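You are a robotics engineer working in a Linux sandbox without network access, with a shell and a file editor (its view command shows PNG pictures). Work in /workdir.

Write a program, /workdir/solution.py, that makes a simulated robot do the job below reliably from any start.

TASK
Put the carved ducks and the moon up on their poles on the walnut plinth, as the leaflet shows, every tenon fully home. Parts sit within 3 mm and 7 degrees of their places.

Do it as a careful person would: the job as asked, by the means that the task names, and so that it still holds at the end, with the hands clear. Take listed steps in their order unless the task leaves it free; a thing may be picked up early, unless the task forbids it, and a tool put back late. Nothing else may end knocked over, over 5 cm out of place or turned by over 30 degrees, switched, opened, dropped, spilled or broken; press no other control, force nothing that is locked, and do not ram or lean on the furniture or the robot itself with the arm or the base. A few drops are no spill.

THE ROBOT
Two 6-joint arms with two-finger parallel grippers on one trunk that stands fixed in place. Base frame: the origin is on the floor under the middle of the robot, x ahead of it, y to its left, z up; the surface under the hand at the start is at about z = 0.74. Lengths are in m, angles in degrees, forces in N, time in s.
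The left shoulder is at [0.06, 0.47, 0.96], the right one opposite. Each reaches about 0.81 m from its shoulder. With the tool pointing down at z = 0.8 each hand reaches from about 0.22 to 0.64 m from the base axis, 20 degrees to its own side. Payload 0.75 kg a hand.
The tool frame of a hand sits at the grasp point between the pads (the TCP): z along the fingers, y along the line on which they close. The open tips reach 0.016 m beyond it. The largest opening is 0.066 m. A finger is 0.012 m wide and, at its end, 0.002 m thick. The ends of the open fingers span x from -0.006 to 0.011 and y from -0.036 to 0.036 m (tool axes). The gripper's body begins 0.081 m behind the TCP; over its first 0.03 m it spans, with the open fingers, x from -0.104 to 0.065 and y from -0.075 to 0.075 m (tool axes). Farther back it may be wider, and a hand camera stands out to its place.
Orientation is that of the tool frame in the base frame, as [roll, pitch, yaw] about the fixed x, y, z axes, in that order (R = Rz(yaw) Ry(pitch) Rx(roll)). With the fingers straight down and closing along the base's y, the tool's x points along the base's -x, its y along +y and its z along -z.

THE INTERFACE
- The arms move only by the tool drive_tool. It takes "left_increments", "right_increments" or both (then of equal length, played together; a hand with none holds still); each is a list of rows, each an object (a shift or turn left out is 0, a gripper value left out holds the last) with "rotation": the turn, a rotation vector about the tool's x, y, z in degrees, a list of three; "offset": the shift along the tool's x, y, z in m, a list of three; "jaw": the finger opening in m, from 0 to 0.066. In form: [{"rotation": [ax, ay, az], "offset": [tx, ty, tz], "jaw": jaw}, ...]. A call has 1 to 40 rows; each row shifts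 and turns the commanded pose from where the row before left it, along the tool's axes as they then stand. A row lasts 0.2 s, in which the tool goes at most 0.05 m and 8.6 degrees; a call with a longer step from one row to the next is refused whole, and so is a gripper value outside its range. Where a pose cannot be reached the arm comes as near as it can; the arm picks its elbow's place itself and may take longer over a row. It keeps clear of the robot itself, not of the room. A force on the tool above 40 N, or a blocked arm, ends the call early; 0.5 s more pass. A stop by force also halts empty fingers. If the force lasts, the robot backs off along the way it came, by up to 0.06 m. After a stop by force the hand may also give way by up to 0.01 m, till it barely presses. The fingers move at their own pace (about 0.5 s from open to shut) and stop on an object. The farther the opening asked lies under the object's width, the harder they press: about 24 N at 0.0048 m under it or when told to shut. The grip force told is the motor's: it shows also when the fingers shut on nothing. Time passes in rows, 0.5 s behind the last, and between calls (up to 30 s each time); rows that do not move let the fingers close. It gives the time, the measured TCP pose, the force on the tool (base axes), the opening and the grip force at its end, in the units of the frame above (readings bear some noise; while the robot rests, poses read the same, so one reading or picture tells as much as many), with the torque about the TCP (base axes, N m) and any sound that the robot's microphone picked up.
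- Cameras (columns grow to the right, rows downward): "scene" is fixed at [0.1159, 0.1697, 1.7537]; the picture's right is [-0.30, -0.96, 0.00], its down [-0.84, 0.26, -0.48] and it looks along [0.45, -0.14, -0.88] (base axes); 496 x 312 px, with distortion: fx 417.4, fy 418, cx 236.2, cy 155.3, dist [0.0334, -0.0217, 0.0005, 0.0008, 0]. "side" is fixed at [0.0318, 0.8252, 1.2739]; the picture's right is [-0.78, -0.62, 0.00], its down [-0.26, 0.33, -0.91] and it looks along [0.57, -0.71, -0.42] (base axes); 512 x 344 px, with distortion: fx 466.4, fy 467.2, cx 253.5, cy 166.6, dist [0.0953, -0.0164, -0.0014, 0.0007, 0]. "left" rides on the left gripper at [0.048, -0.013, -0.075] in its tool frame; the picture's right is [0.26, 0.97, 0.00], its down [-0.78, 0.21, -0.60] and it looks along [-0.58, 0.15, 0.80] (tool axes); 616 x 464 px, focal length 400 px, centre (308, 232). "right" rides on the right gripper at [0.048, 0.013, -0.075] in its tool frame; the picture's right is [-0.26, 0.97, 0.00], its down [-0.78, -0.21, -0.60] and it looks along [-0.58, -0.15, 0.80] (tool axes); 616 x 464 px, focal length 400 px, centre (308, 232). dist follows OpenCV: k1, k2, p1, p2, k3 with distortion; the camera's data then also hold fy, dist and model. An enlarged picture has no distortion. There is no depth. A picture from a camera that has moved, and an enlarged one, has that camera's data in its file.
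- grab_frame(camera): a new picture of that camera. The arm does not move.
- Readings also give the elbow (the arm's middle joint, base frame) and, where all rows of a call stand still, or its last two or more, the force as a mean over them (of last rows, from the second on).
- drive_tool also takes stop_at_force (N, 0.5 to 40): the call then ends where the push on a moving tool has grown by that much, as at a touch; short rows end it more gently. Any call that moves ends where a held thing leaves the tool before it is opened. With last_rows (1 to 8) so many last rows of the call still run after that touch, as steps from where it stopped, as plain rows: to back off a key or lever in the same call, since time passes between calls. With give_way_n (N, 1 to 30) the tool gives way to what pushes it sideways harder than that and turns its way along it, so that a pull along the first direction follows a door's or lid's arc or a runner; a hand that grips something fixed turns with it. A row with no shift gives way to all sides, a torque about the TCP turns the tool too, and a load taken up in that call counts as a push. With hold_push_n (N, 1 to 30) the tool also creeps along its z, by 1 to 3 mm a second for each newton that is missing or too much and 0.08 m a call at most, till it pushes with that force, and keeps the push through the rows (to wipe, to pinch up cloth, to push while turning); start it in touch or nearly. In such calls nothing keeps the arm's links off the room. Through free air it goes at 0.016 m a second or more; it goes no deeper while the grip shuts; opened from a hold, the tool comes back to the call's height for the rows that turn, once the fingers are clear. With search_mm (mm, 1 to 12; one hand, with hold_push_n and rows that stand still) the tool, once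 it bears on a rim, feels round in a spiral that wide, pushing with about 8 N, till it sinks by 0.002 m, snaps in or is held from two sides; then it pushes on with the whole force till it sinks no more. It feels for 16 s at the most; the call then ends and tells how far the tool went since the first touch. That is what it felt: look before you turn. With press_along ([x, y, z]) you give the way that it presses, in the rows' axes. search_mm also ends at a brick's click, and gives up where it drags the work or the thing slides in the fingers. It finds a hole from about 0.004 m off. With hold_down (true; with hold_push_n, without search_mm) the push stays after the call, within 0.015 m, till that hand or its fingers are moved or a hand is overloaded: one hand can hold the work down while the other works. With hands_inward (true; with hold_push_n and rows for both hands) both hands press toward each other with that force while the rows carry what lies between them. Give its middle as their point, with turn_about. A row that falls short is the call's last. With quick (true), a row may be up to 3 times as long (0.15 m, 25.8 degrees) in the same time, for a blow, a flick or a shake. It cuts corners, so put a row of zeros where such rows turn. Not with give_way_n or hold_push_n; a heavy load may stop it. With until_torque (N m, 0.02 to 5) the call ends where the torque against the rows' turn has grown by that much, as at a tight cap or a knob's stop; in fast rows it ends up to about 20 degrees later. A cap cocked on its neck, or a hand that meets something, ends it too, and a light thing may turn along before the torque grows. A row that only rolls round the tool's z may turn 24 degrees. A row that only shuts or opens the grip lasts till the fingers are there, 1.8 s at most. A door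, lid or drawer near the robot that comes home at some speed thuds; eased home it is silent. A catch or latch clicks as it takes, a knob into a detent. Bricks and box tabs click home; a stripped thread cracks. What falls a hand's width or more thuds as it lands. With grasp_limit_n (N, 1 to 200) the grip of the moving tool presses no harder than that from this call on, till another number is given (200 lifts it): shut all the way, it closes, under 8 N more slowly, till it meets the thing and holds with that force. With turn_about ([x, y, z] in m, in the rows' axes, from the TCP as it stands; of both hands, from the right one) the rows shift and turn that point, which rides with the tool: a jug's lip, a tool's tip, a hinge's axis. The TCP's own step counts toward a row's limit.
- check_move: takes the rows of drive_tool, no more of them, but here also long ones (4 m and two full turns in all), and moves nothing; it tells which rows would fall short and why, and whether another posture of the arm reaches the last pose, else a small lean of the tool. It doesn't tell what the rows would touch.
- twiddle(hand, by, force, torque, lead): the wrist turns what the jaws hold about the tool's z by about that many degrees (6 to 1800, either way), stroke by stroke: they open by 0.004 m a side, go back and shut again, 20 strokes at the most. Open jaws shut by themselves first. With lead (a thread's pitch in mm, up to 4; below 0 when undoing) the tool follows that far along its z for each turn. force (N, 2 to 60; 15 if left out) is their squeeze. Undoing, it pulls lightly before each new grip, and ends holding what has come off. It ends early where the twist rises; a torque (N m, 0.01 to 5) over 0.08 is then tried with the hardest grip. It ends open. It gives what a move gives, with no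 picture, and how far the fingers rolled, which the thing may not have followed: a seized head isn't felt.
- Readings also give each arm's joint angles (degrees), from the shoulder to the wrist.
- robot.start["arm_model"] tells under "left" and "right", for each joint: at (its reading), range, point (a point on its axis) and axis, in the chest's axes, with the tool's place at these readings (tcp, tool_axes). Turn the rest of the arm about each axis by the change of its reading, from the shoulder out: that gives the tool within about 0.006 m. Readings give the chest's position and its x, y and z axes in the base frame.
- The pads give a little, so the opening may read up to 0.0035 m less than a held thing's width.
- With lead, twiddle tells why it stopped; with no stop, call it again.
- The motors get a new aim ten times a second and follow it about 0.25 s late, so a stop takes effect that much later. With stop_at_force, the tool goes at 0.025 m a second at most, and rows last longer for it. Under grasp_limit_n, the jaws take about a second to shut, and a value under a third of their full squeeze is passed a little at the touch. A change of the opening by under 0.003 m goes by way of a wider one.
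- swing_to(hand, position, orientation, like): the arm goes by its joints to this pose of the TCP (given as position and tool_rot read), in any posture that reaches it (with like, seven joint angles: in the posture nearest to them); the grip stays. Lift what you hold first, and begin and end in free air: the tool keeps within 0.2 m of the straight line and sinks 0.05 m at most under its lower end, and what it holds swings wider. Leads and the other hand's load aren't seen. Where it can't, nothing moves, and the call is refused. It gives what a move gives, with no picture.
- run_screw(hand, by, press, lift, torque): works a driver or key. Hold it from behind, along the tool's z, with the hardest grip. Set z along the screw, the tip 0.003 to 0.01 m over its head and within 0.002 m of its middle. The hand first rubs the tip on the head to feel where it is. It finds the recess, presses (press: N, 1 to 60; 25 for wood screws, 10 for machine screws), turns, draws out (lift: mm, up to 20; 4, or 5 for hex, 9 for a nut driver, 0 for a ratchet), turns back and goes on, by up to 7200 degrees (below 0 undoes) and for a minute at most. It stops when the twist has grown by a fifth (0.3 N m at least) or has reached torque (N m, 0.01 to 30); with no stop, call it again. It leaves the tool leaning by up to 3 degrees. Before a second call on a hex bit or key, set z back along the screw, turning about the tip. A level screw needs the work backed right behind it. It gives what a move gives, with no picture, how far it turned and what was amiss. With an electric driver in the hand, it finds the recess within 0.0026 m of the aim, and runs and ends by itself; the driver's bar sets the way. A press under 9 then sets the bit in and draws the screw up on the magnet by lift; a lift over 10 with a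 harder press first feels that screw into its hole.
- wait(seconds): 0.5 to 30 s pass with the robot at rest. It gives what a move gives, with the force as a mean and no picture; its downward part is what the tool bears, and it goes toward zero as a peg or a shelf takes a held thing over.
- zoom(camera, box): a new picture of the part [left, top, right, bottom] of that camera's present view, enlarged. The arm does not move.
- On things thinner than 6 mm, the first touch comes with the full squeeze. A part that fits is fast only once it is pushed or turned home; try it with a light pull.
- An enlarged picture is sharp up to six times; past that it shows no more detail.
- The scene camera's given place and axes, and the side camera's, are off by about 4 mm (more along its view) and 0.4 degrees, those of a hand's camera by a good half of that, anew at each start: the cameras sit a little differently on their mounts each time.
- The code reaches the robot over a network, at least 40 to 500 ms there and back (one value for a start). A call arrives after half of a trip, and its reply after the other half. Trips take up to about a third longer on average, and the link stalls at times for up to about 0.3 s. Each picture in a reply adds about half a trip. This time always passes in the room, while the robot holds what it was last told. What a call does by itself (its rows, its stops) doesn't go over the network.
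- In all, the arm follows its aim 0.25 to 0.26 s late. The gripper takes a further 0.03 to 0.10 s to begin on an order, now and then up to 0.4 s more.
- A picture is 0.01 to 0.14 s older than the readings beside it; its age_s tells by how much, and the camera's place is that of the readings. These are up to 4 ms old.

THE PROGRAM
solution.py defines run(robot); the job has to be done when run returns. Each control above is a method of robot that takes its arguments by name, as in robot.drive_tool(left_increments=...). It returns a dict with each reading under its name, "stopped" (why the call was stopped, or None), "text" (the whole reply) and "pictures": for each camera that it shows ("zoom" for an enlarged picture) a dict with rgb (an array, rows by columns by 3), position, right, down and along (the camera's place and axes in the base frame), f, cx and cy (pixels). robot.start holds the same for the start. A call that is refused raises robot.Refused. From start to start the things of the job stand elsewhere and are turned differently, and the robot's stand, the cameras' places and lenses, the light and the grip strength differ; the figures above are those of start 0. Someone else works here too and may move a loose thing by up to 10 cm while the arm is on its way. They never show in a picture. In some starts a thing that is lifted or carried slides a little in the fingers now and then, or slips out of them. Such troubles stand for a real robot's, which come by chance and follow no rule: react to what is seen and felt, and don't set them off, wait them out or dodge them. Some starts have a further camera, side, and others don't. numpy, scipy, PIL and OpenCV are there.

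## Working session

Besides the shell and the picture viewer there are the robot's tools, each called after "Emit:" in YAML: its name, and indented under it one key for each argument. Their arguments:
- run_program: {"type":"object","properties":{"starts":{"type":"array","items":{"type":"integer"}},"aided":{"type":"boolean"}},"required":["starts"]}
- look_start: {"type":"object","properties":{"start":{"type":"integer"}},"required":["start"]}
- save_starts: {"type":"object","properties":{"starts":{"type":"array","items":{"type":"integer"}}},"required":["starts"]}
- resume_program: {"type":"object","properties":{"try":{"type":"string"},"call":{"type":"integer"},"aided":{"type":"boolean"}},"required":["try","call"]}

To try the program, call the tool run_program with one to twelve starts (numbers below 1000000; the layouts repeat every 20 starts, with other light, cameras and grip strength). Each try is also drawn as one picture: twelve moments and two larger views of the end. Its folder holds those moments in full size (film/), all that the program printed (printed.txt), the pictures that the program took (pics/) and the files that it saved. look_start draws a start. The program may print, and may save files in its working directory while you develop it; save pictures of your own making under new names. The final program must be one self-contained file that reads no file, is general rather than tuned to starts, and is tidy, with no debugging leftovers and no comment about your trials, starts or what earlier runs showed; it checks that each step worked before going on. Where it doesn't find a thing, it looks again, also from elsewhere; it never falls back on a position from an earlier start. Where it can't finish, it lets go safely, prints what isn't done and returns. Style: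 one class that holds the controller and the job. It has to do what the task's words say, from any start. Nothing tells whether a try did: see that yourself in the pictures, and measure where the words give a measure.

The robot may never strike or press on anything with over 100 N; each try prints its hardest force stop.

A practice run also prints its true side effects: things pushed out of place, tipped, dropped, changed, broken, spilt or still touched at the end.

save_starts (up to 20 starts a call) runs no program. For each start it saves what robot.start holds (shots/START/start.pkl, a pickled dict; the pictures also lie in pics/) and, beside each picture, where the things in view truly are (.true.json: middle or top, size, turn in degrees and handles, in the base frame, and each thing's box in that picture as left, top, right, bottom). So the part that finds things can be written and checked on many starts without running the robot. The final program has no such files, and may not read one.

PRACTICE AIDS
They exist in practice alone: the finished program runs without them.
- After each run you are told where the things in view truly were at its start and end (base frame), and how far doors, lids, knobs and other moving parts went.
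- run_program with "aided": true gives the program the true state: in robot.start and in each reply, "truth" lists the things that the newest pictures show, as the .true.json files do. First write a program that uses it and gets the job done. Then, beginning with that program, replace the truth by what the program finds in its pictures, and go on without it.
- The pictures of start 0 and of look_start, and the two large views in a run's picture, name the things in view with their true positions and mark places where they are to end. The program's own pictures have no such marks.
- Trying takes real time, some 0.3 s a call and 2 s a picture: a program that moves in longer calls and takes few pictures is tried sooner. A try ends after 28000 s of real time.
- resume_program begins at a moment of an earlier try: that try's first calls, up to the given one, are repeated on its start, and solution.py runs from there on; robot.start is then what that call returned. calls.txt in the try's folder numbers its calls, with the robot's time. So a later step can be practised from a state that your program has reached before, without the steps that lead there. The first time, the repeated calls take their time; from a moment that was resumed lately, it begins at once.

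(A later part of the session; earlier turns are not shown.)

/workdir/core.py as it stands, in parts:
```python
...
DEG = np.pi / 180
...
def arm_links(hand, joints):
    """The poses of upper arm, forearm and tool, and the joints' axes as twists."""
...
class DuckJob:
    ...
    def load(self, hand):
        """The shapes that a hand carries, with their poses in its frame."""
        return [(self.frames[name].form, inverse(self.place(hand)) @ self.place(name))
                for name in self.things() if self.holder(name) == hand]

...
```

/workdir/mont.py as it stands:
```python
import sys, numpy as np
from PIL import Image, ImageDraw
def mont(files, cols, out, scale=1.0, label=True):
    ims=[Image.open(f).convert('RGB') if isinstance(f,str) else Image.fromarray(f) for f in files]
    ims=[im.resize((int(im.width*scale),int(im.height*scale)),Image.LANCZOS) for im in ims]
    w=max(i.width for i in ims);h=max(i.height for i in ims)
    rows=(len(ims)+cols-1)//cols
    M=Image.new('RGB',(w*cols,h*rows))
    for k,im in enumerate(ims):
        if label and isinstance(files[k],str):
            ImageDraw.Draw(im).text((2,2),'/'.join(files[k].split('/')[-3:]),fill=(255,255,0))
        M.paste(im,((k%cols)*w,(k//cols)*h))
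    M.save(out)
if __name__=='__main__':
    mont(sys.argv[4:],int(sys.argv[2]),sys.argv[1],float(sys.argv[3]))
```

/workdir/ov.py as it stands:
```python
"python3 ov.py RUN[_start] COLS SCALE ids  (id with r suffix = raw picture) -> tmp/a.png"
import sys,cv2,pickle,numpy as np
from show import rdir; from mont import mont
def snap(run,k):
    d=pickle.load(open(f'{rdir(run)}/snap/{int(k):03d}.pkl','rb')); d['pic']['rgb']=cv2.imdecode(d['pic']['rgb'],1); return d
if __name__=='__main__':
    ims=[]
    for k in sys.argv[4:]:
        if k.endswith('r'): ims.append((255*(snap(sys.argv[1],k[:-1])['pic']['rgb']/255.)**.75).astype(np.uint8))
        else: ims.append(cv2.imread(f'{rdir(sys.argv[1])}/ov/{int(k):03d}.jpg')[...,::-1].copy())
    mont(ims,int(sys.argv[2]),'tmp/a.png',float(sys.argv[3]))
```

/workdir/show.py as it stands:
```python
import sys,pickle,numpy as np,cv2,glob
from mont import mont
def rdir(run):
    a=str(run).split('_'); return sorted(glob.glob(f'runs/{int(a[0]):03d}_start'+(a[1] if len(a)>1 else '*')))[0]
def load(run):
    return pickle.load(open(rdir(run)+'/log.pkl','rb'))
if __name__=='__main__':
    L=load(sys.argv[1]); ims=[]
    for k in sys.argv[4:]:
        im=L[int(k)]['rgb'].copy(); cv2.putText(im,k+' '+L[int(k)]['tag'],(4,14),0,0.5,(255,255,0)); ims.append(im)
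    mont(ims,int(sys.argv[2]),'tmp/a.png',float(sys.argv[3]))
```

Emit:
run_program:
  starts: [33,35,37,38,20,22,24,26,29,32]

```text
start 33: the program ran to its end; ended at 2557 s after 1447 calls; force stops 0; side effects: none; picture: runs/024_start33/film.png
truly, at the start (base frame, m): walnut plinth middle [0.53, 0.126, 0.758], turned -83.0 degrees; shortest pole middle [0.51, 0.345, 0.787], turned -90.0 degrees; cherry duck body middle [0.587, -0.11, 0.767], turned -90.0 degrees; cherry duck head middle [0.523, -0.216, 0.781], turned -90.0 degrees; short pole middle [0.51, 0.475, 0.8], turned -90.0 degrees; black duck body middle [0.459, -0.11, 0.767], turned -90.0 degrees; black duck head middle [0.651, -0.216, 0.781], turned -90.0 degrees; middle pole middle [0.51, 0.41, 0.812], turned -90.0 degrees; pale duck body middle [0.523, -0.11, 0.767], turned -90.0 degrees; pale duck head middle [0.459, -0.216, 0.781], turned -90.0 degrees; long pole middle [0.61, 0.475, 0.825], turned -90.0 degrees; walnut duck body middle [0.651, -0.11, 0.767], turned -90.0 degrees; walnut duck head middle [0.587, -0.216, 0.781], turned -90.0 degrees; longest pole middle [0.61, 0.41, 0.837], turned -90.0 degrees; gilded moon middle [0.61, 0.345, 0.789], turned -90.0 degrees; blue duster middle [0.484, 0.624, 0.755]
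truly, at the end (base frame, m): walnut plinth middle [0.53, 0.126, 0.758], turned -83.0 degrees; shortest pole middle [0.493, 0.195, 0.799], turned 7.0 degrees; cherry duck body middle [0.492, 0.203, 0.84], turned -83.0 degrees; cherry duck head middle [0.497, 0.165, 0.868], turned -83.0 degrees; short pole middle [0.51, 0.051, 0.812], turned -173.0 degrees; black duck body middle [0.511, 0.043, 0.865], turned 97.0 degrees; black duck head middle [0.506, 0.081, 0.893], turned 97.0 degrees; middle pole middle [0.578, 0.016, 0.824], turned -83.0 degrees; pale duck body middle [0.58, 0.008, 0.89], turned 98.0 degrees; pale duck head middle [0.574, 0.046, 0.918], turned 98.0 degrees; long pole middle [0.552, 0.245, 0.837], turned -83.0 degrees; walnut duck body middle [0.55, 0.253, 0.915], turned -84.0 degrees; walnut duck head middle [0.555, 0.214, 0.943], turned -84.0 degrees; longest pole middle [0.565, 0.13, 0.849], turned -83.0 degrees; gilded moon middle [0.565, 0.13, 0.946], turned -83.0 degrees; blue duster middle [0.484, 0.624, 0.755]
[996] t=1775 FAIL install pale head Setback('the pale head never came to a grip that suits its seat') install:1610
Setback: the pale head never came to a grip that suits its seat.
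All parts are home.
survey:52 middleP:87 longestP:92 longP:90 paleB:188 moon:94 walnutB:223 shortP:100 shortestP:97 blackB:156 cherryB:242 paleH:353 paleH:30 paleH:138 cherryH:151 walnutH:202 blackH:191 return:46 review:20 real 4199 cpu 567 MB 263

start 35: the program ran to its end; ended at 2228 s after 1239 calls; force stops 0; side effects: none; picture: runs/024_start35/film.png
truly, at the start (base frame, m): walnut plinth middle [0.536, 0.133, 0.758], turned -91.0 degrees; shortest pole middle [0.506, 0.357, 0.787], turned -98.0 degrees; cherry duck body middle [0.587, -0.11, 0.767], turned -90.0 degrees; cherry duck head middle [0.523, -0.216, 0.781], turned -90.0 degrees; short pole middle [0.524, 0.486, 0.8], turned -98.0 degrees; black duck body middle [0.459, -0.11, 0.767], turned -90.0 degrees; black duck head middle [0.651, -0.216, 0.781], turned -90.0 degrees; middle pole middle [0.515, 0.421, 0.812], turned -98.0 degrees; pale duck body middle [0.523, -0.11, 0.767], turned -90.0 degrees; pale duck head middle [0.459, -0.216, 0.781], turned -90.0 degrees; long pole middle [0.623, 0.472, 0.825], turned -98.0 degrees; walnut duck body middle [0.651, -0.11, 0.767], turned -90.0 degrees; walnut duck head middle [0.587, -0.216, 0.781], turned -90.0 degrees; longest pole middle [0.614, 0.407, 0.837], turned -98.0 degrees; gilded moon middle [0.605, 0.343, 0.789], turned -98.0 degrees; duck board middle [0.555, -0.155, 0.751], turned -90.0 degrees
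truly, at the end (base frame, m): walnut plinth middle [0.536, 0.133, 0.758], turned -91.0 degrees; shortest pole middle [0.508, 0.205, 0.799], turned -1.0 degrees; cherry duck body middle [0.508, 0.213, 0.84], turned -92.0 degrees; cherry duck head middle [0.507, 0.175, 0.868], turned -92.0 degrees; short pole middle [0.506, 0.061, 0.812], turned 179.0 degrees; black duck body middle [0.506, 0.052, 0.865], turned 89.0 degrees; black duck head middle [0.506, 0.092, 0.893], turned 89.0 degrees; middle pole middle [0.569, 0.017, 0.824], turned 178.0 degrees; pale duck body middle [0.569, 0.009, 0.89], turned 88.0 degrees; pale duck head middle [0.57, 0.048, 0.918], turned 89.0 degrees; long pole middle [0.573, 0.247, 0.837], turned 179.0 degrees; walnut duck body middle [0.574, 0.256, 0.915], turned -91.0 degrees; walnut duck head middle [0.573, 0.217, 0.943], turned -91.0 degrees; longest pole middle [0.571, 0.132, 0.849], turned 179.0 degrees; gilded moon middle [0.572, 0.132, 0.946], turned -91.0 degrees; blue duster middle [0.484, 0.624, 0.755]
All parts are home.
survey:52 middleP:90 longestP:93 longP:97 paleB:273 moon:104 walnutB:250 shortP:100 shortestP:100 blackB:150 cherryB:250 paleH:98 cherryH:151 walnutH:186 blackH:159 return:53 review:20 real 3699 cpu 493 MB 264

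start 37: the program ran to its end; ended at 1487 s after 1045 calls; force stops 0; side effects: none; picture: runs/024_start37/film.png
truly, at the start (base frame, m): walnut plinth middle [0.55, 0.132, 0.758], turned -98.0 degrees; shortest pole middle [0.51, 0.345, 0.787], turned -90.0 degrees; cherry duck body middle [0.587, -0.11, 0.767], turned -90.0 degrees; cherry duck head middle [0.523, -0.216, 0.781], turned -90.0 degrees; short pole middle [0.51, 0.475, 0.8], turned -90.0 degrees; black duck body middle [0.459, -0.11, 0.767], turned -90.0 degrees; black duck head middle [0.651, -0.216, 0.781], turned -90.0 degrees; middle pole middle [0.51, 0.41, 0.812], turned -90.0 degrees; pale duck body middle [0.523, -0.11, 0.767], turned -90.0 degrees; pale duck head middle [0.459, -0.216, 0.781], turned -90.0 degrees; long pole middle [0.61, 0.475, 0.825], turned -90.0 degrees; walnut duck body middle [0.651, -0.11, 0.767], turned -90.0 degrees; walnut duck head middle [0.587, -0.216, 0.781], turned -90.0 degrees; longest pole middle [0.61, 0.41, 0.837], turned -90.0 degrees; gilded moon middle [0.61, 0.345, 0.789], turned -90.0 degrees; green t-shirt middle [0.608, -0.36, 0.784]
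truly, at the end (base frame, m): walnut plinth middle [0.55, 0.132, 0.758], turned -98.0 degrees; shortest pole middle [0.531, 0.207, 0.799], turned -9.0 degrees; cherry duck body middle [0.532, 0.215, 0.84], turned -101.0 degrees; cherry duck head middle [0.434, 0.09, 0.747], turned -91.0 degrees; short pole middle [0.511, 0.064, 0.812], turned 170.0 degrees; black duck body middle [0.51, 0.056, 0.865], turned 80.0 degrees; black duck head middle [0.562, -0.218, 0.781], turned -91.0 degrees; middle pole middle [0.569, 0.013, 0.824], turned 172.0 degrees; pale duck body middle [0.568, 0.005, 0.89], turned 82.0 degrees; pale duck head middle [0.573, 0.044, 0.918], turned 82.0 degrees; long pole middle [0.6, 0.241, 0.837], turned -98.0 degrees; walnut duck body middle [0.601, 0.249, 0.915], turned -98.0 degrees; walnut duck head middle [0.498, -0.218, 0.781], turned -91.0 degrees; longest pole middle [0.584, 0.127, 0.849], turned -97.0 degrees; gilded moon middle [0.585, 0.127, 0.946], turned -98.0 degrees; blue duster middle [0.484, 0.624, 0.755]
[849] STOP stopped in row 19 (left hand): the held thing left the tool; the commanded pose is now the measured one
[849] t=1338 FAIL install cherry head Setback('the cherry head slipped out of the fingers') drive:876<follow:889<travel:1069<approach:1434<mount:1569<install:1609
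Setback: the cherry head slipped out of the fingers.
[888] t=1367 FAIL install cherry head Setback('no grip was found for the cherry head') first_grips:1194<route:1201<install:1602
Setback: no grip was found for the cherry head.
[919] t=1389 FAIL install cherry head Setback('no grip was found for the cherry head') first_grips:1194<route:1201<install:1602
Setback: no grip was found for the cherry head.
[950] t=1412 FAIL install cherry head Setback('no grip was found for the cherry head') first_grips:1194<route:1201<install:1602
Setback: no grip was found for the cherry head.
[982] t=1436 FAIL install cherry head Setback('no grip was found for the cherry head') first_grips:1194<route:1201<install:1602
Setback: no grip was found for the cherry head.
[1013] t=1458 FAIL install cherry head Setback('no grip was found for the cherry head') first_grips:1194<route:1201<install:1602
Setback: no grip was found for the cherry head.
[1043] t=1481 FAIL install cherry head Setback('no grip was found for the cherry head') first_grips:1194<route:1201<install:1602
Setback: no grip was found for the cherry head.
Stopping: all tries with the cherry head failed.
Not done: cherry head, walnut head, black head.
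survey:42 middleP:83 longestP:89 longP:79 paleB:167 moon:80 walnutB:191 shortP:90 shortestP:89 blackB:128 cherryB:129 paleH:84 cherryH:86 cherryH:29 cherryH:0 cherryH:22 cherryH:0 cherryH:23 cherryH:0 cherryH:24 cherryH:0 cherryH:22 cherryH:0 cherryH:23 cherryH:0 real 2632 cpu 420 MB 266

start 38: the program ran to its end; ended at 2273 s after 1175 calls; force stops 0; side effects: none; picture: runs/024_start38/film.png
truly, at the start (base frame, m): walnut plinth middle [0.529, 0.128, 0.758], turned -90.0 degrees; shortest pole middle [0.51, 0.361, 0.787], turned -95.0 degrees; cherry duck body middle [0.587, -0.11, 0.767], turned -90.0 degrees; cherry duck head middle [0.523, -0.216, 0.781], turned -90.0 degrees; short pole middle [0.522, 0.49, 0.8], turned -95.0 degrees; black duck body middle [0.459, -0.11, 0.767], turned -90.0 degrees; black duck head middle [0.651, -0.216, 0.781], turned -90.0 degrees; middle pole middle [0.516, 0.426, 0.812], turned -95.0 degrees; pale duck body middle [0.523, -0.11, 0.767], turned -90.0 degrees; pale duck head middle [0.459, -0.216, 0.781], turned -90.0 degrees; long pole middle [0.622, 0.481, 0.825], turned -95.0 degrees; walnut duck body middle [0.651, -0.11, 0.767], turned -90.0 degrees; walnut duck head middle [0.587, -0.216, 0.781], turned -90.0 degrees; longest pole middle [0.616, 0.417, 0.837], turned -95.0 degrees; gilded moon middle [0.61, 0.352, 0.789], turned -95.0 degrees; green t-shirt middle [0.608, -0.36, 0.784]
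truly, at the end (base frame, m): walnut plinth middle [0.529, 0.128, 0.758], turned -90.0 degrees; shortest pole middle [0.5, 0.2, 0.799], turned 1.0 degrees; cherry duck body middle [0.5, 0.208, 0.84], turned -89.0 degrees; cherry duck head middle [0.5, 0.169, 0.868], turned -89.0 degrees; short pole middle [0.5, 0.056, 0.812], turned -179.0 degrees; black duck body middle [0.501, 0.048, 0.865], turned 91.0 degrees; black duck head middle [0.5, 0.087, 0.893], turned 92.0 degrees; middle pole middle [0.564, 0.014, 0.824], turned -180.0 degrees; pale duck body middle [0.564, 0.005, 0.89], turned 90.0 degrees; pale duck head middle [0.565, 0.044, 0.918], turned 90.0 degrees; long pole middle [0.563, 0.243, 0.837], turned -180.0 degrees; walnut duck body middle [0.563, 0.252, 0.915], turned -90.0 degrees; walnut duck head middle [0.563, 0.213, 0.943], turned -90.0 degrees; longest pole middle [0.564, 0.129, 0.849], turned -179.0 degrees; gilded moon middle [0.564, 0.129, 0.946], turned -90.0 degrees; blue duster middle [0.484, 0.624, 0.755]
All parts are home.
survey:55 middleP:102 longestP:100 longP:94 paleB:222 moon:108 walnutB:263 shortP:115 shortestP:99 blackB:167 cherryB:268 paleH:108 cherryH:170 walnutH:162 blackH:163 return:50 review:23 real 3621 cpu 469 MB 268

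start 20: the program ran to its end; ended at 1847 s after 1264 calls; force stops 0; side effects: none; picture: runs/024_start20/film.png
truly, at the start (base frame, m): walnut plinth middle [0.546, 0.125, 0.758], turned -85.0 degrees; shortest pole middle [0.51, 0.345, 0.787], turned -90.0 degrees; cherry duck body middle [0.587, -0.11, 0.767], turned -90.0 degrees; cherry duck head middle [0.523, -0.216, 0.781], turned -90.0 degrees; short pole middle [0.51, 0.475, 0.8], turned -90.0 degrees; black duck body middle [0.459, -0.11, 0.767], turned -90.0 degrees; black duck head middle [0.651, -0.216, 0.781], turned -90.0 degrees; middle pole middle [0.51, 0.41, 0.812], turned -90.0 degrees; pale duck body middle [0.523, -0.11, 0.767], turned -90.0 degrees; pale duck head middle [0.459, -0.216, 0.781], turned -90.0 degrees; long pole middle [0.61, 0.475, 0.825], turned -90.0 degrees; walnut duck body middle [0.651, -0.11, 0.767], turned -90.0 degrees; walnut duck head middle [0.587, -0.216, 0.781], turned -90.0 degrees; longest pole middle [0.61, 0.41, 0.837], turned -90.0 degrees; gilded moon middle [0.61, 0.345, 0.789], turned -90.0 degrees; green t-shirt middle [0.608, -0.36, 0.784]
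truly, at the end (base frame, m): walnut plinth middle [0.546, 0.125, 0.758], turned -85.0 degrees; shortest pole middle [0.51, 0.194, 0.799], turned 5.0 degrees; cherry duck body middle [0.509, 0.202, 0.84], turned -85.0 degrees; cherry duck head middle [0.512, 0.163, 0.868], turned -84.0 degrees; short pole middle [0.524, 0.051, 0.812], turned -175.0 degrees; black duck body middle [0.524, 0.042, 0.865], turned 95.0 degrees; black duck head middle [0.561, -0.216, 0.781], turned -90.0 degrees; middle pole middle [0.591, 0.014, 0.824], turned -84.0 degrees; pale duck body middle [0.592, 0.005, 0.89], turned 96.0 degrees; pale duck head middle [0.589, 0.044, 0.918], turned 96.0 degrees; long pole middle [0.57, 0.243, 0.837], turned -84.0 degrees; walnut duck body middle [0.569, 0.251, 0.915], turned -88.0 degrees; walnut duck head middle [0.356, 0.131, 0.747], turned 64.0 degrees; longest pole middle [0.58, 0.128, 0.849], turned -175.0 degrees; gilded moon middle [0.58, 0.129, 0.946], turned -86.0 degrees; blue duster middle [0.484, 0.624, 0.755]
[1076] t=1675 FAIL install walnut head Setback('the walnut head is not where it was') see:981<check:1560<mount:1581<install:1609
Setback: the walnut head is not where it was.
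[1116] t=1724 FAIL install walnut head Setback('no grip was found for the walnut head') first_grips:1194<route:1201<install:1602
Setback: no grip was found for the walnut head.
[1146] t=1749 FAIL install walnut head Setback('no grip was found for the walnut head') first_grips:1194<route:1201<install:1602
Setback: no grip was found for the walnut head.
[1175] t=1772 FAIL install walnut head Setback('no grip was found for the walnut head') first_grips:1194<route:1201<install:1602
Setback: no grip was found for the walnut head.
[1204] t=1795 FAIL install walnut head Setback('no grip was found for the walnut head') first_grips:1194<route:1201<install:1602
Setback: no grip was found for the walnut head.
[1232] t=1817 FAIL install walnut head Setback('no grip was found for the walnut head') first_grips:1194<route:1201<install:1602
Setback: no grip was found for the walnut head.
[1262] t=1841 FAIL install walnut head Setback('the walnut head cannot be passed on') roundabout:1236<route:1221<install:1602
Setback: the walnut head cannot be passed on.
Stopping: all tries with the walnut head failed.
Not done: walnut head, black head.
survey:42 middleP:81 longestP:80 longP:106 paleB:187 moon:83 walnutB:197 shortP:114 shortestP:85 blackB:159 cherryB:133 paleH:134 cherryH:141 walnutH:134 walnutH:49 walnutH:0 walnutH:24 walnutH:0 walnutH:23 walnutH:0 walnutH:23 walnutH:0 walnutH:22 walnutH:0 walnutH:24 walnutH:0 real 3373 cpu 529 MB 279

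start 22: the program ran to its end; ended at 1650 s after 1050 calls; force stops 0; side effects: none; picture: runs/024_start22/film.png
truly, at the start (base frame, m): walnut plinth middle [0.528, 0.126, 0.758], turned -88.0 degrees; shortest pole middle [0.52, 0.344, 0.787], turned -91.0 degrees; cherry duck body middle [0.587, -0.11, 0.767], turned -90.0 degrees; cherry duck head middle [0.523, -0.216, 0.781], turned -90.0 degrees; short pole middle [0.523, 0.474, 0.8], turned -91.0 degrees; black duck body middle [0.459, -0.11, 0.767], turned -90.0 degrees; black duck head middle [0.651, -0.216, 0.781], turned -90.0 degrees; middle pole middle [0.522, 0.409, 0.812], turned -91.0 degrees; pale duck body middle [0.523, -0.11, 0.767], turned -90.0 degrees; pale duck head middle [0.459, -0.216, 0.781], turned -90.0 degrees; long pole middle [0.623, 0.471, 0.825], turned -91.0 degrees; walnut duck body middle [0.651, -0.11, 0.767], turned -90.0 degrees; walnut duck head middle [0.587, -0.216, 0.781], turned -90.0 degrees; longest pole middle [0.622, 0.406, 0.837], turned -91.0 degrees; gilded moon middle [0.62, 0.341, 0.789], turned -91.0 degrees; duck board middle [0.555, -0.155, 0.751], turned -90.0 degrees
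truly, at the end (base frame, m): walnut plinth middle [0.528, 0.126, 0.758], turned -88.0 degrees; shortest pole middle [0.497, 0.197, 0.799], turned 2.0 degrees; cherry duck body middle [0.497, 0.205, 0.84], turned -88.0 degrees; cherry duck head middle [0.499, 0.166, 0.868], turned -88.0 degrees; short pole middle [0.502, 0.053, 0.812], turned -178.0 degrees; black duck body middle [0.503, 0.044, 0.865], turned 93.0 degrees; black duck head middle [0.501, 0.083, 0.893], turned 93.0 degrees; middle pole middle [0.568, 0.012, 0.824], turned -178.0 degrees; pale duck body middle [0.568, 0.004, 0.89], turned 91.0 degrees; pale duck head middle [0.567, 0.043, 0.918], turned 91.0 degrees; long pole middle [0.559, 0.242, 0.837], turned -88.0 degrees; walnut duck body middle [0.559, 0.25, 0.915], turned -89.0 degrees; walnut duck head middle [0.56, 0.211, 0.943], turned -88.0 degrees; longest pole middle [0.563, 0.127, 0.849], turned -89.0 degrees; gilded moon middle [0.564, 0.127, 0.946], turned -89.0 degrees; blue duster middle [0.484, 0.624, 0.755]
All parts are home.
survey:43 middleP:76 longestP:79 longP:80 paleB:162 moon:80 walnutB:146 shortP:87 shortestP:86 blackB:136 cherryB:132 paleH:83 cherryH:137 walnutH:123 blackH:138 return:40 review:20 real 2846 cpu 408 MB 259

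start 24: the program ran to its end; ended at 1837 s after 1102 calls; force stops 0; side effects: none; picture: runs/024_start24/film.png
truly, at the start (base frame, m): walnut plinth middle [0.543, 0.125, 0.758], turned -84.0 degrees; shortest pole middle [0.517, 0.351, 0.787], turned -85.0 degrees; cherry duck body middle [0.587, -0.11, 0.767], turned -90.0 degrees; cherry duck head middle [0.523, -0.216, 0.781], turned -90.0 degrees; short pole middle [0.506, 0.48, 0.8], turned -85.0 degrees; black duck body middle [0.459, -0.11, 0.767], turned -90.0 degrees; black duck head middle [0.651, -0.216, 0.781], turned -90.0 degrees; middle pole middle [0.511, 0.416, 0.812], turned -85.0 degrees; pale duck body middle [0.523, -0.11, 0.767], turned -90.0 degrees; pale duck head middle [0.459, -0.216, 0.781], turned -90.0 degrees; long pole middle [0.605, 0.489, 0.825], turned -85.0 degrees; walnut duck body middle [0.651, -0.11, 0.767], turned -90.0 degrees; walnut duck head middle [0.587, -0.216, 0.781], turned -90.0 degrees; longest pole middle [0.611, 0.424, 0.837], turned -85.0 degrees; gilded moon middle [0.617, 0.36, 0.789], turned -85.0 degrees; duck board middle [0.555, -0.155, 0.751], turned -90.0 degrees
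truly, at the end (base frame, m): walnut plinth middle [0.543, 0.125, 0.758], turned -84.0 degrees; shortest pole middle [0.507, 0.194, 0.799], turned 6.0 degrees; cherry duck body middle [0.505, 0.202, 0.84], turned -84.0 degrees; cherry duck head middle [0.509, 0.164, 0.868], turned -84.0 degrees; short pole middle [0.522, 0.05, 0.812], turned -174.0 degrees; black duck body middle [0.523, 0.041, 0.865], turned 96.0 degrees; black duck head middle [0.519, 0.08, 0.893], turned 96.0 degrees; middle pole middle [0.59, 0.014, 0.824], turned -83.0 degrees; pale duck body middle [0.591, 0.006, 0.89], turned 97.0 degrees; pale duck head middle [0.586, 0.044, 0.918], turned 97.0 degrees; long pole middle [0.566, 0.243, 0.837], turned -83.0 degrees; walnut duck body middle [0.565, 0.251, 0.915], turned -84.0 degrees; walnut duck head middle [0.569, 0.212, 0.943], turned -84.0 degrees; longest pole middle [0.578, 0.129, 0.849], turned -84.0 degrees; gilded moon middle [0.578, 0.129, 0.946], turned -84.0 degrees; blue duster middle [0.484, 0.624, 0.755]
All parts are home.
survey:47 middleP:77 longestP:95 longP:84 paleB:179 moon:82 walnutB:170 shortP:94 shortestP:94 blackB:138 cherryB:141 paleH:141 cherryH:135 walnutH:134 blackH:167 return:39 review:18 real 3113 cpu 467 MB 268

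start 26: the program ran to its end; ended at 2635 s after 1477 calls; force stops 1, the hardest at 44 N; side effects: none; picture: runs/024_start26/film.png
truly, at the start (base frame, m): walnut plinth middle [0.55, 0.13, 0.758], turned -90.0 degrees; shortest pole middle [0.52, 0.363, 0.787], turned -90.0 degrees; cherry duck body middle [0.587, -0.11, 0.767], turned -90.0 degrees; cherry duck head middle [0.523, -0.216, 0.781], turned -90.0 degrees; short pole middle [0.521, 0.493, 0.8], turned -90.0 degrees; black duck body middle [0.459, -0.11, 0.767], turned -90.0 degrees; black duck head middle [0.651, -0.216, 0.781], turned -90.0 degrees; middle pole middle [0.521, 0.428, 0.812], turned -90.0 degrees; pale duck body middle [0.523, -0.11, 0.767], turned -90.0 degrees; pale duck head middle [0.459, -0.216, 0.781], turned -90.0 degrees; long pole middle [0.621, 0.492, 0.825], turned -90.0 degrees; walnut duck body middle [0.651, -0.11, 0.767], turned -90.0 degrees; walnut duck head middle [0.587, -0.216, 0.781], turned -90.0 degrees; longest pole middle [0.621, 0.427, 0.837], turned -90.0 degrees; gilded moon middle [0.62, 0.362, 0.789], turned -90.0 degrees; duck board middle [0.555, -0.155, 0.751], turned -90.0 degrees
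truly, at the end (base frame, m): walnut plinth middle [0.562, 0.145, 0.758], turned -85.0 degrees; shortest pole middle [0.526, 0.214, 0.799], turned 5.0 degrees; cherry duck body middle [0.526, 0.223, 0.84], turned -84.0 degrees; cherry duck head middle [0.361, 0.221, 0.747], turned -70.0 degrees; short pole middle [0.539, 0.07, 0.812], turned -175.0 degrees; black duck body middle [0.54, 0.062, 0.865], turned 95.0 degrees; black duck head middle [0.535, -0.217, 0.781], turned -115.0 degrees; middle pole middle [0.607, 0.034, 0.824], turned -175.0 degrees; pale duck body middle [0.607, 0.025, 0.89], turned 96.0 degrees; pale duck head middle [0.603, 0.064, 0.918], turned 96.0 degrees; long pole middle [0.586, 0.262, 0.837], turned -175.0 degrees; walnut duck body middle [0.585, 0.271, 0.915], turned -86.0 degrees; walnut duck head middle [0.477, -0.19, 0.781], turned -115.0 degrees; longest pole middle [0.596, 0.148, 0.849], turned -85.0 degrees; gilded moon middle [0.597, 0.148, 0.946], turned -86.0 degrees; blue duster middle [0.484, 0.624, 0.755]
[239] STOP stopped in row 5 (right hand): the force on the tool passed its limit at 44 N (the readings are from after the stop); the commanded pose is now the measured one
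[239] t=370 FAIL install pale body Setback('the right arm was stopped on its way') drive:878<follow:889<settle:912<grasp:1450<take:1461<install:1604
Setback: the right arm was stopped on its way.
[992] t=1553 FAIL install cherry head Setback('the cherry head cannot be passed on') roundabout:1236<route:1221<install:1602
Setback: the cherry head cannot be passed on.
[1022] t=1586 FAIL install cherry head Setback('the cherry head cannot be passed on') roundabout:1236<route:1221<install:1602
Setback: the cherry head cannot be passed on.
[1062] t=1633 FAIL install cherry head Setback('the cherry head cannot be passed on') roundabout:1236<route:1221<install:1602
Setback: the cherry head cannot be passed on.
[1170] t=1886 FAIL install cherry head Setback('no grip was found for the cherry head') first_grips:1194<route:1201<install:1602
Setback: no grip was found for the cherry head.
[1272] t=2129 FAIL install cherry head Setback('no grip was found for the cherry head') first_grips:1194<route:1201<install:1602
Setback: no grip was found for the cherry head.
[1374] t=2376 FAIL install cherry head Setback('no grip was found for the cherry head') first_grips:1194<route:1201<install:1602
Setback: no grip was found for the cherry head.
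[1475] t=2627 FAIL install cherry head Setback('no grip was found for the cherry head') first_grips:1194<route:1201<install:1602
Setback: no grip was found for the cherry head.
Stopping: all tries with the cherry head failed.
Not done: shortest pole, cherry body, cherry head, walnut head, black head.
survey:44 middleP:80 longestP:84 longP:82 paleB:79 paleB:26 paleB:151 moon:116 walnutB:208 shortP:92 shortestP:82 blackB:198 cherryB:133 paleH:131 cherryH:45 cherryH:33 cherryH:0 cherryH:47 cherryH:0 cherryH:253 cherryH:0 cherryH:243 cherryH:0 cherryH:247 cherryH:0 cherryH:251 cherryH:0 real 4909 cpu 1280 MB 264

start 29: the program ran to its end; ended at 2436 s after 1378 calls; force stops 1, the hardest at 42 N; side effects: none; picture: runs/024_start29/film.png
truly, at the start (base frame, m): walnut plinth middle [0.537, 0.127, 0.758], turned -99.0 degrees; shortest pole middle [0.522, 0.343, 0.787], turned -94.0 degrees; cherry duck body middle [0.587, -0.11, 0.767], turned -90.0 degrees; cherry duck head middle [0.523, -0.216, 0.781], turned -90.0 degrees; short pole middle [0.531, 0.473, 0.8], turned -94.0 degrees; black duck body middle [0.459, -0.11, 0.767], turned -90.0 degrees; black duck head middle [0.651, -0.216, 0.781], turned -90.0 degrees; middle pole middle [0.527, 0.408, 0.812], turned -94.0 degrees; pale duck body middle [0.523, -0.11, 0.767], turned -90.0 degrees; pale duck head middle [0.459, -0.216, 0.781], turned -90.0 degrees; long pole middle [0.631, 0.465, 0.825], turned -94.0 degrees; walnut duck body middle [0.651, -0.11, 0.767], turned -90.0 degrees; walnut duck head middle [0.587, -0.216, 0.781], turned -90.0 degrees; longest pole middle [0.626, 0.4, 0.837], turned -94.0 degrees; gilded moon middle [0.622, 0.336, 0.789], turned -94.0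 degrees; blue duster middle [0.484, 0.624, 0.755]
truly, at the end (base frame, m): walnut plinth middle [0.537, 0.127, 0.758], turned -99.0 degrees; shortest pole middle [0.519, 0.202, 0.799], turned -8.0 degrees; cherry duck body middle [0.521, 0.211, 0.84], turned -98.0 degrees; cherry duck head middle [0.515, 0.172, 0.868], turned -99.0 degrees; short pole middle [0.497, 0.06, 0.812], turned 171.0 degrees; black duck body middle [0.496, 0.052, 0.865], turned 82.0 degrees; black duck head middle [0.502, 0.09, 0.893], turned 80.0 degrees; middle pole middle [0.553, 0.008, 0.824], turned 171.0 degrees; pale duck body middle [0.552, -0.001, 0.89], turned 82.0 degrees; pale duck head middle [0.557, 0.038, 0.918], turned 81.0 degrees; long pole middle [0.589, 0.235, 0.837], turned -99.0 degrees; walnut duck body middle [0.59, 0.243, 0.915], turned -99.0 degrees; walnut duck head middle [0.584, 0.204, 0.943], turned -99.0 degrees; longest pole middle [0.571, 0.121, 0.849], turned -98.0 degrees; gilded moon middle [0.572, 0.121, 0.946], turned -99.0 degrees; blue duster middle [0.484, 0.624, 0.755]
[236] STOP stopped in row 16 (right hand): the force on the tool passed its limit at 42 N (the readings are from after the stop); the commanded pose is now the measured one
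[236] t=406 FAIL install pale body Setback('the right arm was stopped on its way') drive:878<follow:889<travel:1069<grasp:1446<take:1461<install:1604
Setback: the right arm was stopped on its way.
[426] t=698 FAIL install walnut body Setback('no grip was found for the walnut body') first_grips:1194<route:1201<install:1602
Setback: no grip was found for the walnut body.
[473] t=770 FAIL install walnut body Setback('no grip was found for the walnut body') first_grips:1194<route:1201<install:1602
Setback: no grip was found for the walnut body.
All parts are home.
survey:48 middleP:93 longestP:96 longP:99 paleB:68 paleB:34 paleB:164 moon:95 walnutB:0 walnutB:39 walnutB:34 walnutB:31 walnutB:211 shortP:105 shortestP:96 blackB:144 cherryB:356 paleH:98 cherryH:143 walnutH:147 blackH:257 return:54 review:19 real 3951 cpu 614 MB 261

start 32: the program ran to its end; ended at 2500 s after 1541 calls; force stops 0; side effects: none; picture: runs/024_start32/film.png
truly, at the start (base frame, m): walnut plinth middle [0.55, 0.13, 0.758], turned -90.0 degrees; shortest pole middle [0.517, 0.355, 0.787], turned -95.0 degrees; cherry duck body middle [0.587, -0.11, 0.767], turned -90.0 degrees; cherry duck head middle [0.523, -0.216, 0.781], turned -90.0 degrees; short pole middle [0.529, 0.484, 0.8], turned -95.0 degrees; black duck body middle [0.459, -0.11, 0.767], turned -90.0 degrees; black duck head middle [0.651, -0.216, 0.781], turned -90.0 degrees; middle pole middle [0.523, 0.42, 0.812], turned -95.0 degrees; pale duck body middle [0.523, -0.11, 0.767], turned -90.0 degrees; pale duck head middle [0.459, -0.216, 0.781], turned -90.0 degrees; long pole middle [0.629, 0.475, 0.825], turned -95.0 degrees; walnut duck body middle [0.651, -0.11, 0.767], turned -90.0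 degrees; walnut duck head middle [0.587, -0.216, 0.781], turned -90.0 degrees; longest pole middle [0.622, 0.41, 0.837], turned -95.0 degrees; gilded moon middle [0.616, 0.346, 0.789], turned -95.0 degrees; duck board middle [0.555, -0.155, 0.751], turned -90.0 degrees
truly, at the end (base frame, m): walnut plinth middle [0.55, 0.13, 0.758], turned -90.0 degrees; shortest pole middle [0.521, 0.202, 0.799], turned 0.0 degrees; cherry duck body middle [0.521, 0.211, 0.84], turned -89.0 degrees; cherry duck head middle [0.522, 0.171, 0.868], turned -89.0 degrees; short pole middle [0.521, 0.058, 0.812], turned 180.0 degrees; black duck body middle [0.521, 0.05, 0.865], turned 90.0 degrees; black duck head middle [0.521, 0.089, 0.893], turned 90.0 degrees; middle pole middle [0.585, 0.015, 0.824], turned 180.0 degrees; pale duck body middle [0.585, 0.007, 0.89], turned 89.0 degrees; pale duck head middle [0.586, 0.046, 0.918], turned 89.0 degrees; long pole middle [0.585, 0.245, 0.837], turned -180.0 degrees; walnut duck body middle [0.585, 0.254, 0.915], turned -90.0 degrees; walnut duck head middle [0.585, 0.215, 0.943], turned -90.0 degrees; longest pole middle [0.585, 0.13, 0.849], turned -179.0 degrees; gilded moon middle [0.585, 0.13, 0.946], turned -86.0 degrees; blue duster middle [0.484, 0.624, 0.755]
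[1396] t=2294 FAIL install shortest pole Setback('the shortest pole is not where it was') see:981<grasp:1445<take:1461<install:1604
Setback: the shortest pole is not where it was.
[1438] t=2355 FAIL install shortest pole Setback('the fingers missed the shortest pole') grasp:1455<take:1461<install:1604
Setback: the fingers missed the shortest pole.
[1459] t=2374 FAIL install shortest pole Setback('no grip was found for the shortest pole') first_grips:1194<route:1201<install:1602
Setback: no grip was found for the shortest pole.
[1479] t=2401 FAIL install shortest pole Setback('no grip was found for the shortest pole') first_grips:1194<route:1201<install:1602
Setback: no grip was found for the shortest pole.
[1499] t=2430 FAIL install shortest pole Setback('no grip was found for the shortest pole') first_grips:1194<route:1201<install:1602
Setback: no grip was found for the shortest pole.
[1520] t=2458 FAIL install shortest pole Setback('no grip was found for the shortest pole') first_grips:1194<route:1201<install:1602
Setback: no grip was found for the shortest pole.
[1539] t=2485 FAIL install shortest pole Setback('no grip was found for the shortest pole') first_grips:1194<route:1201<install:1602
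Setback: no grip was found for the shortest pole.
Stopping: all tries with the shortest pole failed.
Not done: shortest pole, cherry body, cherry head.
survey:45 middleP:79 longestP:86 longP:82 paleB:170 moon:123 walnutB:210 shortP:95 shortestP:88 blackB:125 cherryB:297 paleH:332 cherryH:144 walnutH:173 blackH:140 return:42 review:48 shortestP:15 shortestP:24 shortestP:38 shortestP:19 shortestP:0 shortestP:27 shortestP:0 shortestP:28 shortestP:0 shortestP:29 shortestP:0 shortestP:27 shortestP:0 real 4391 cpu 720 MB 263
```

```bash
cd /workdir; sed -n '/===== install pale body/,/FAIL/p' runs/024_start26/notes.txt | head -24 | cut -c1-200; echo; sed -n '/===== install pale body/,/FAIL/p' runs/024_start29/notes.txt | head -22| cut -c1-200
```

```text
[193] ===== install pale body t=291
[193] grasp board right
[197] pic 62 right f400 0.7s board:89 paleB:89 blackB:89 paleH:80
[201] pic 63 right f400 0.6s board:90 blackB:89 paleH:77
[209] shut [ 1.56 -0.18  1.   -0.05  0.19  0.06] [2.2 2.3 0.5] [-0.01  0.11  0.03] 31.6 33.1
[217] pic 64 right f400 1.1s board:85 paleB:79 blackB:86 paleH:77
[217] pic 65 scene f1077 0.8s plinth:89 board:85 middleP:83 paleB:70 walnutB:87 blackB:79 cherryB:86 paleH:77 cherryH:81 walnutH:84 blackH:84
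[217] route pale body 3.8s cost 8.4 right (3, 0, 14) [-0.   -0.26 -0.97] -> left (26, 0, 15.4)
[217] grasp pale body right
[221] pic 66 right f400 2.4s board:87 paleB:49 blackB:87 paleH:79
[221] RECALL pale body
[221] measure 66 right {'pale body': 0.9}
[221] pic 66 right f400 0.3s board:88 paleB:90 blackB:87 paleH:80
[221] recall pale body True
[226] pic 67 right f400 1.1s board:87 paleB:90 blackB:86 paleH:76
[239] STOP stopped in row 5 (right hand): the force on the tool passed its limit at 44 N (the readings are from after the stop); the commanded pose is now the measured one
[239] t=370 FAIL install pale body Setback('the right arm was stopped on its way') drive:878<follow:889<settle:912<grasp:1450<take:1461<install:1604
[268] ===== install pale body t=396
[268] grasp board right
[272] pic 86 right f400 1.0s board:71 paleB:90 walnutB:89 blackB:62 paleH:81 cherryH:73 walnutH:84 blackH:80
[276] pic 87 right f400 0.9s board:72 walnutB:85 blackB:42 paleH:75 cherryH:74 walnutH:80 blackH:81
[281] shut [-0.39  0.56  0.9  -0.1  -0.03  0.11] [2.5 4.  0.2] [-0.53  0.22 -0.15] 31.7 32.9
[289] pic 88 right f400 1.0s board:62 walnutB:90 blackB:58 paleH:73 cherryH:72 walnutH:78 blackH:73
[289] pic 89 scene f1076 0.5s plinth:90 board:85 middleP:83 paleB:78 walnutB:88 blackB:55 cherryB:87 paleH:72 cherryH:83 walnutH:84 blackH:86

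[206] ===== install pale body t=338
[206] grasp board right
[210] pic 62 right f400 0.6s board:87 paleB:89 blackB:89 paleH:80
[214] pic 63 right f400 0.6s board:90 blackB:88 paleH:76
[220] shut [ 1.74 -0.23  1.12  0.2   0.2   0.23] [ 2.1  1.2 -1.1] [-0.06  0.14  0.03] 31.6 32.9
[228] pic 64 right f400 0.3s board:89 paleB:89 blackB:86 paleH:77
[228] pic 65 scene f1185 0.6s plinth:90 board:75 middleP:81 paleB:86 walnutB:88 blackB:84 cherryB:88 paleH:77 cherryH:86 walnutH:83 blackH:84
[228] route pale body 3.8s cost 8.7 right (3, 0, 14) [-0.   -0.26 -0.97] -> left (26, 0, 15.4)
[228] grasp pale body right
[232] pic 66 right f400 0.8s board:89 paleB:90 blackB:87 paleH:77
[236] STOP stopped in row 16 (right hand): the force on the tool passed its limit at 42 N (the readings are from after the stop); the commanded pose is now the measured one
[236] t=406 FAIL install pale body Setback('the right arm was stopped on its way') drive:878<follow:889<travel:1069<grasp:1446<take:1461<install:1604
[264] ===== install pale body t=439
[264] route pale body 3.5s cost 10.1 right (3, 0, 14) [ 0. -0. -1.] -> left (26, 0, 15.4)
[264] grasp pale body right
[268] pic 85 right f400 1.0s board:75 paleB:89 blackB:88 cherryB:91 paleH:79 cherryH:78
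[271] pic 86 right f400 1.3s board:81 paleB:89 blackB:85 cherryB:90 paleH:79 cherryH:77
[281] shut [-0.09 -1.6   0.75  0.17 -0.2  -0.03] [-1.7 -1.   0. ] [-0.04  0.09 -0.04] 30.3 32.8
[287] pic 87 right f400 1.1s board:81 blackB:86 cherryB:91 paleH:74 cherryH:72 paleB:86
[287] in hand [-0.51  0.15  0.96  0.54 -0.35  0.06] [0.26 0.19 0.51 0.41 0.58 0.22] 30.3 32.8
[287] route pale body 0.8s cost 8.7 right None [ 0. -0. -1.] -> left (26, 0, 15.4)
[288] grasp pale body left
```

```bash
cd /workdir && cat > dd.py <<'E'
"drive data between two calls: dd.py RUN a b"
import pickle,sys
from core import *
from show import rdir
np.set_printoptions(precision=2,suppress=True,linewidth=200)
f=open(rdir(sys.argv[1])+'/data.pkl','rb'); a,b=map(int,sys.argv[2:4])
while True:
    try: d=pickle.load(f)
    except EOFError: break
    if a<=d['n']<=b:
        T=arm_links(d['h'],d['q']).tool
        print(d['n'],d['h'][0],round(d['t'],1),(T[:3,3]*1000).round(1),(d['q']/DEG).round(1),np.array(d['F']),d['w'],d['k'] or '')
E
python3 dd.py 24_26 217 245; echo; python3 dd.py 24_29 228 240; python3 ov.py 24_26 2 1 66 67
```

```text
218 r 337.9 [ 332.9 -187.9  774.8] [ 56.6  23.3 128.4 -74.1  22.1 -55.5] [ 3.2  5.4 -4.3] 0.0438 {'jaw': 0.043, 'pace': 1.0}
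219 l 338.6 [568.1 244.5 859.8] [ 29.3  32.   87.7 -25.   37.5  51.2] [-4.1  0.7 -1.8] 0.0266 
220 r 339.4 [ 332.8 -188.2  775.2] [ 56.6  23.2 128.5 -74.   22.1 -55.5] [ 2.3  5.  -4.6] 0.0438 
223 r 344.2 [ 332.6 -189.   775.4] [ 56.5  23.1 128.6 -74.   22.1 -55.5] [ 3.3  4.1 -4.2] 0.0438 {'jaw': None, 'pace': 0.3}
224 l 345.0 [568.3 244.3 860.6] [ 29.2  31.9  87.7 -24.8  37.6  51. ] [-1.1 -0.1 -0.7] 0.0266 
225 r 345.8 [ 332.6 -189.1  775.4] [ 56.5  23.1 128.6 -74.   22.1 -55.5] [ 1.8  4.2 -3.7] 0.0438 
227 r 350.9 [432.  -97.6 788.6] [ 49.1  54.5  55.7 -10.9  80.4 -33.8] [-12.1 -12.5   4.7] 0.0441 
228 r 352.5 [435.1 -92.  790. ] [ 49.1  54.5  55.1 -10.6  79.4 -33.6] [-1.7 -0.9  6. ] 0.0444 
229 r 354.1 [435.  -88.4 793.3] [ 49.5  54.5  54.5 -10.8  79.7 -33.3] [-9.  -9.5  4.8] 0.044 
230 r 355.8 [435.1 -89.1 790.9] [ 49.4  54.5  55.  -11.   79.  -33.4] [-3.8 -2.   3.6] 0.044 
231 r 357.4 [433.9 -89.3 790.8] [ 49.5  54.8  54.4 -10.7  79.9 -33.4] [-10.  -10.1   3.3] 0.0438 
232 r 359.0 [434.3 -90.3 787.9] [ 49.4  54.7  55.2 -10.8  78.9 -33.9] [4.3 6.1 1.8] 0.0441 
233 r 360.6 [434.2 -89.4 793.3] [ 49.4  54.4  54.7 -10.6  79.8 -33.6] [-6.3 -5.8  0.7] 0.0438 
234 r 361.8 [434.5 -92.2 781.6] [ 49.4  54.5  56.9 -11.3  77.  -33.4] [-1.3  3.2 11.7] 0.0446 {'pace': 0.2}
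235 r 363.4 [434.5 -93.1 776. ] [ 49.3  54.5  57.9 -11.4  75.5 -33.5] [-5.4  1.2 17.1] 0.0447 
236 r 365.0 [434.7 -93.2 775.8] [ 49.3  54.4  58.2 -11.4  75.3 -33.4] [-7.9  2.2 24.5] 0.0447 
237 r 366.6 [434.9 -93.4 775.7] [ 49.2  54.4  58.3 -11.4  75.1 -33.4] [-18.7  -9.1  28.8] 0.0447 
238 r 368.2 [435.4 -93.7 775.5] [ 49.2  54.7  57.7 -11.3  75.7 -33.2] [-19.7  -8.3  32.8] 0.0446 
239 r 369.7 [435.2 -92.7 776.5] [ 49.3  54.7  57.5 -11.3  75.9 -33.2] [1.1 2.1 1.5] 0.046 
240 l 374.2 [ 268.3  467.7 1034.2] [ -0.9 -35.9 127.3   1.7  78.4   4.4] [ 3.5 -1.6  2.4] 0.0266 {'jaw': None, 'pace': 1.0}
241 r 378.4 [ 279.3 -472.  1027.9] [  0.5 -36.7 129.5  -1.2  72.4   2.1] [5.2 1.  3.3] 0.0453 {'jaw': None, 'pace': 1.0}
243 l 379.5 [ 268.5  467.5 1033.7] [ -1.  -35.8 127.4   1.7  78.2   4.4] [-0.3 -1.4  2.4] 0.0266 
244 r 380.3 [ 278.4 -472.7 1026.2] [  0.3 -36.5 129.7  -1.2  72.6   2.2] [-0.3 -0.5  0.2] 0.0453 

229 r 385.1 [ 334.9 -192.9  775. ] [ 57.   23.7 127.5 -70.4  25.  -66.6] [ 3.   3.6 -4.6] 0.0436 {'jaw': 0.043, 'pace': 1.0}
230 l 386.0 [579.  245.5 888.2] [24.2 40.8 61.2 -2.3 69.2 18.5] [ 1.6  0.1 -0.9] 0.0269 
231 r 387.0 [ 334.8 -193.   775.2] [ 57.   23.7 127.6 -70.4  25.  -66.6] [ 3.9  4.3 -3.4] 0.0436 
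236 r 405.5 [ 447.2 -175.8  766.4] [ 43.7  33.2 111.1 -68.2  17.1 -84.6] [ 4.7  3.1 -2.4] 0.0436 {'jaw': None, 'pace': 0.3}
237 l 409.9 [ 262.5  470.2 1046.2] [ -2.2 -34.4 123.8   2.2  84.2   0.7] [ 5.3 -0.3  2.3] 0.0269 {'jaw': None, 'pace': 1.0}
238 r 416.9 [ 267.5 -472.2 1031.5] [  1.2 -37.1 128.7  -1.9  76.6  -5. ] [0.5 0.3 1.3] 0.0436 {'jaw': None, 'pace': 1.0}
240 l 418.3 [ 262.2  471.2 1045.1] [ -2.3 -34.4 123.9   2.   84.1   0.6] [-0.3  1.7  0.3] 0.0269 
```

View /workdir/tmp/a.png

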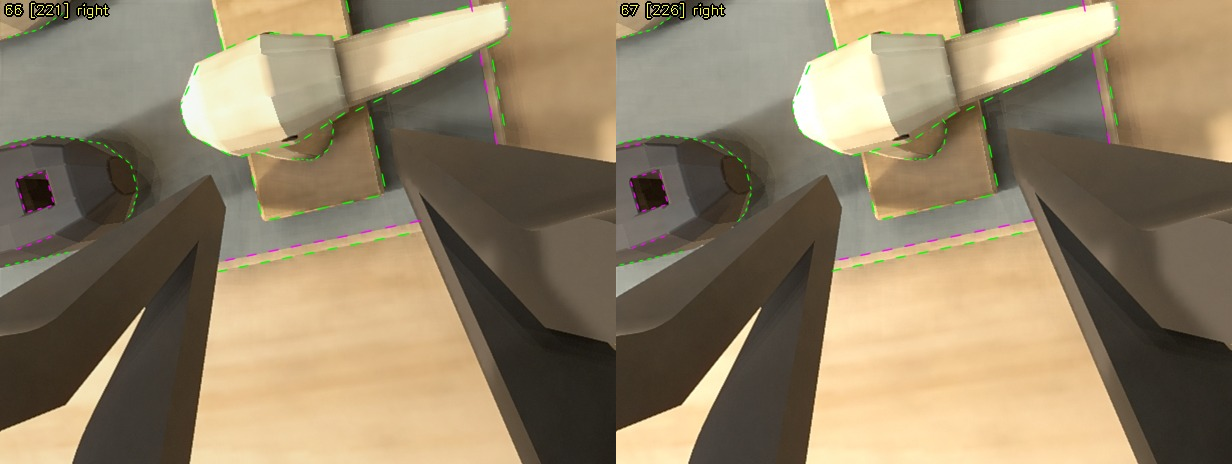

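```bash
cd /workdir && grep -A4 -E "^#(218|223|227) " runs/024_start26/replies.txt | cut -c1-330 | grep -v -E "^left_|^time"; grep -A3 -E "^#(229|236) " runs/024_start29/replies.txt | cut -c1-330 | grep -v -E "^left_|^time"; echo; cat runs/024*/replies.txt runs/019*/replies.txt | grep -v -E "^(#|left_|right_|time_s|chest)" | sed -E 's/[0-9]+(\.[0-9]+)?/N/g' | cut -c1-260 | sort | uniq -c | sort -rn | head -20
```

```text
#218 drive_tool []
--
#223 drive_tool []
--
#227 drive_tool []
#229 drive_tool []
--
#236 drive_tool []

   8077 left joints allow a turn about the tool's z of: [N, -N]
   5876 right joints allow a turn about the tool's z of: [N, -N]
   1580 stops so far: N, the hardest at N N
     11 right hand out of reach, approached as far as the arm can: row N (row N: the arm would meet the robot's body; short by N m and N degrees)
      7 stopped in row N (left hand): the force on the tool passed its limit at N N (the readings are from after the stop); the commanded pose is now the measured one
      2 stopped in row N (right hand): the force on the tool passed its limit at N N (the readings are from after the stop); the commanded pose is now the measured one
      1 stopped in row N (left hand): the held thing left the tool; the commanded pose is now the measured one
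```

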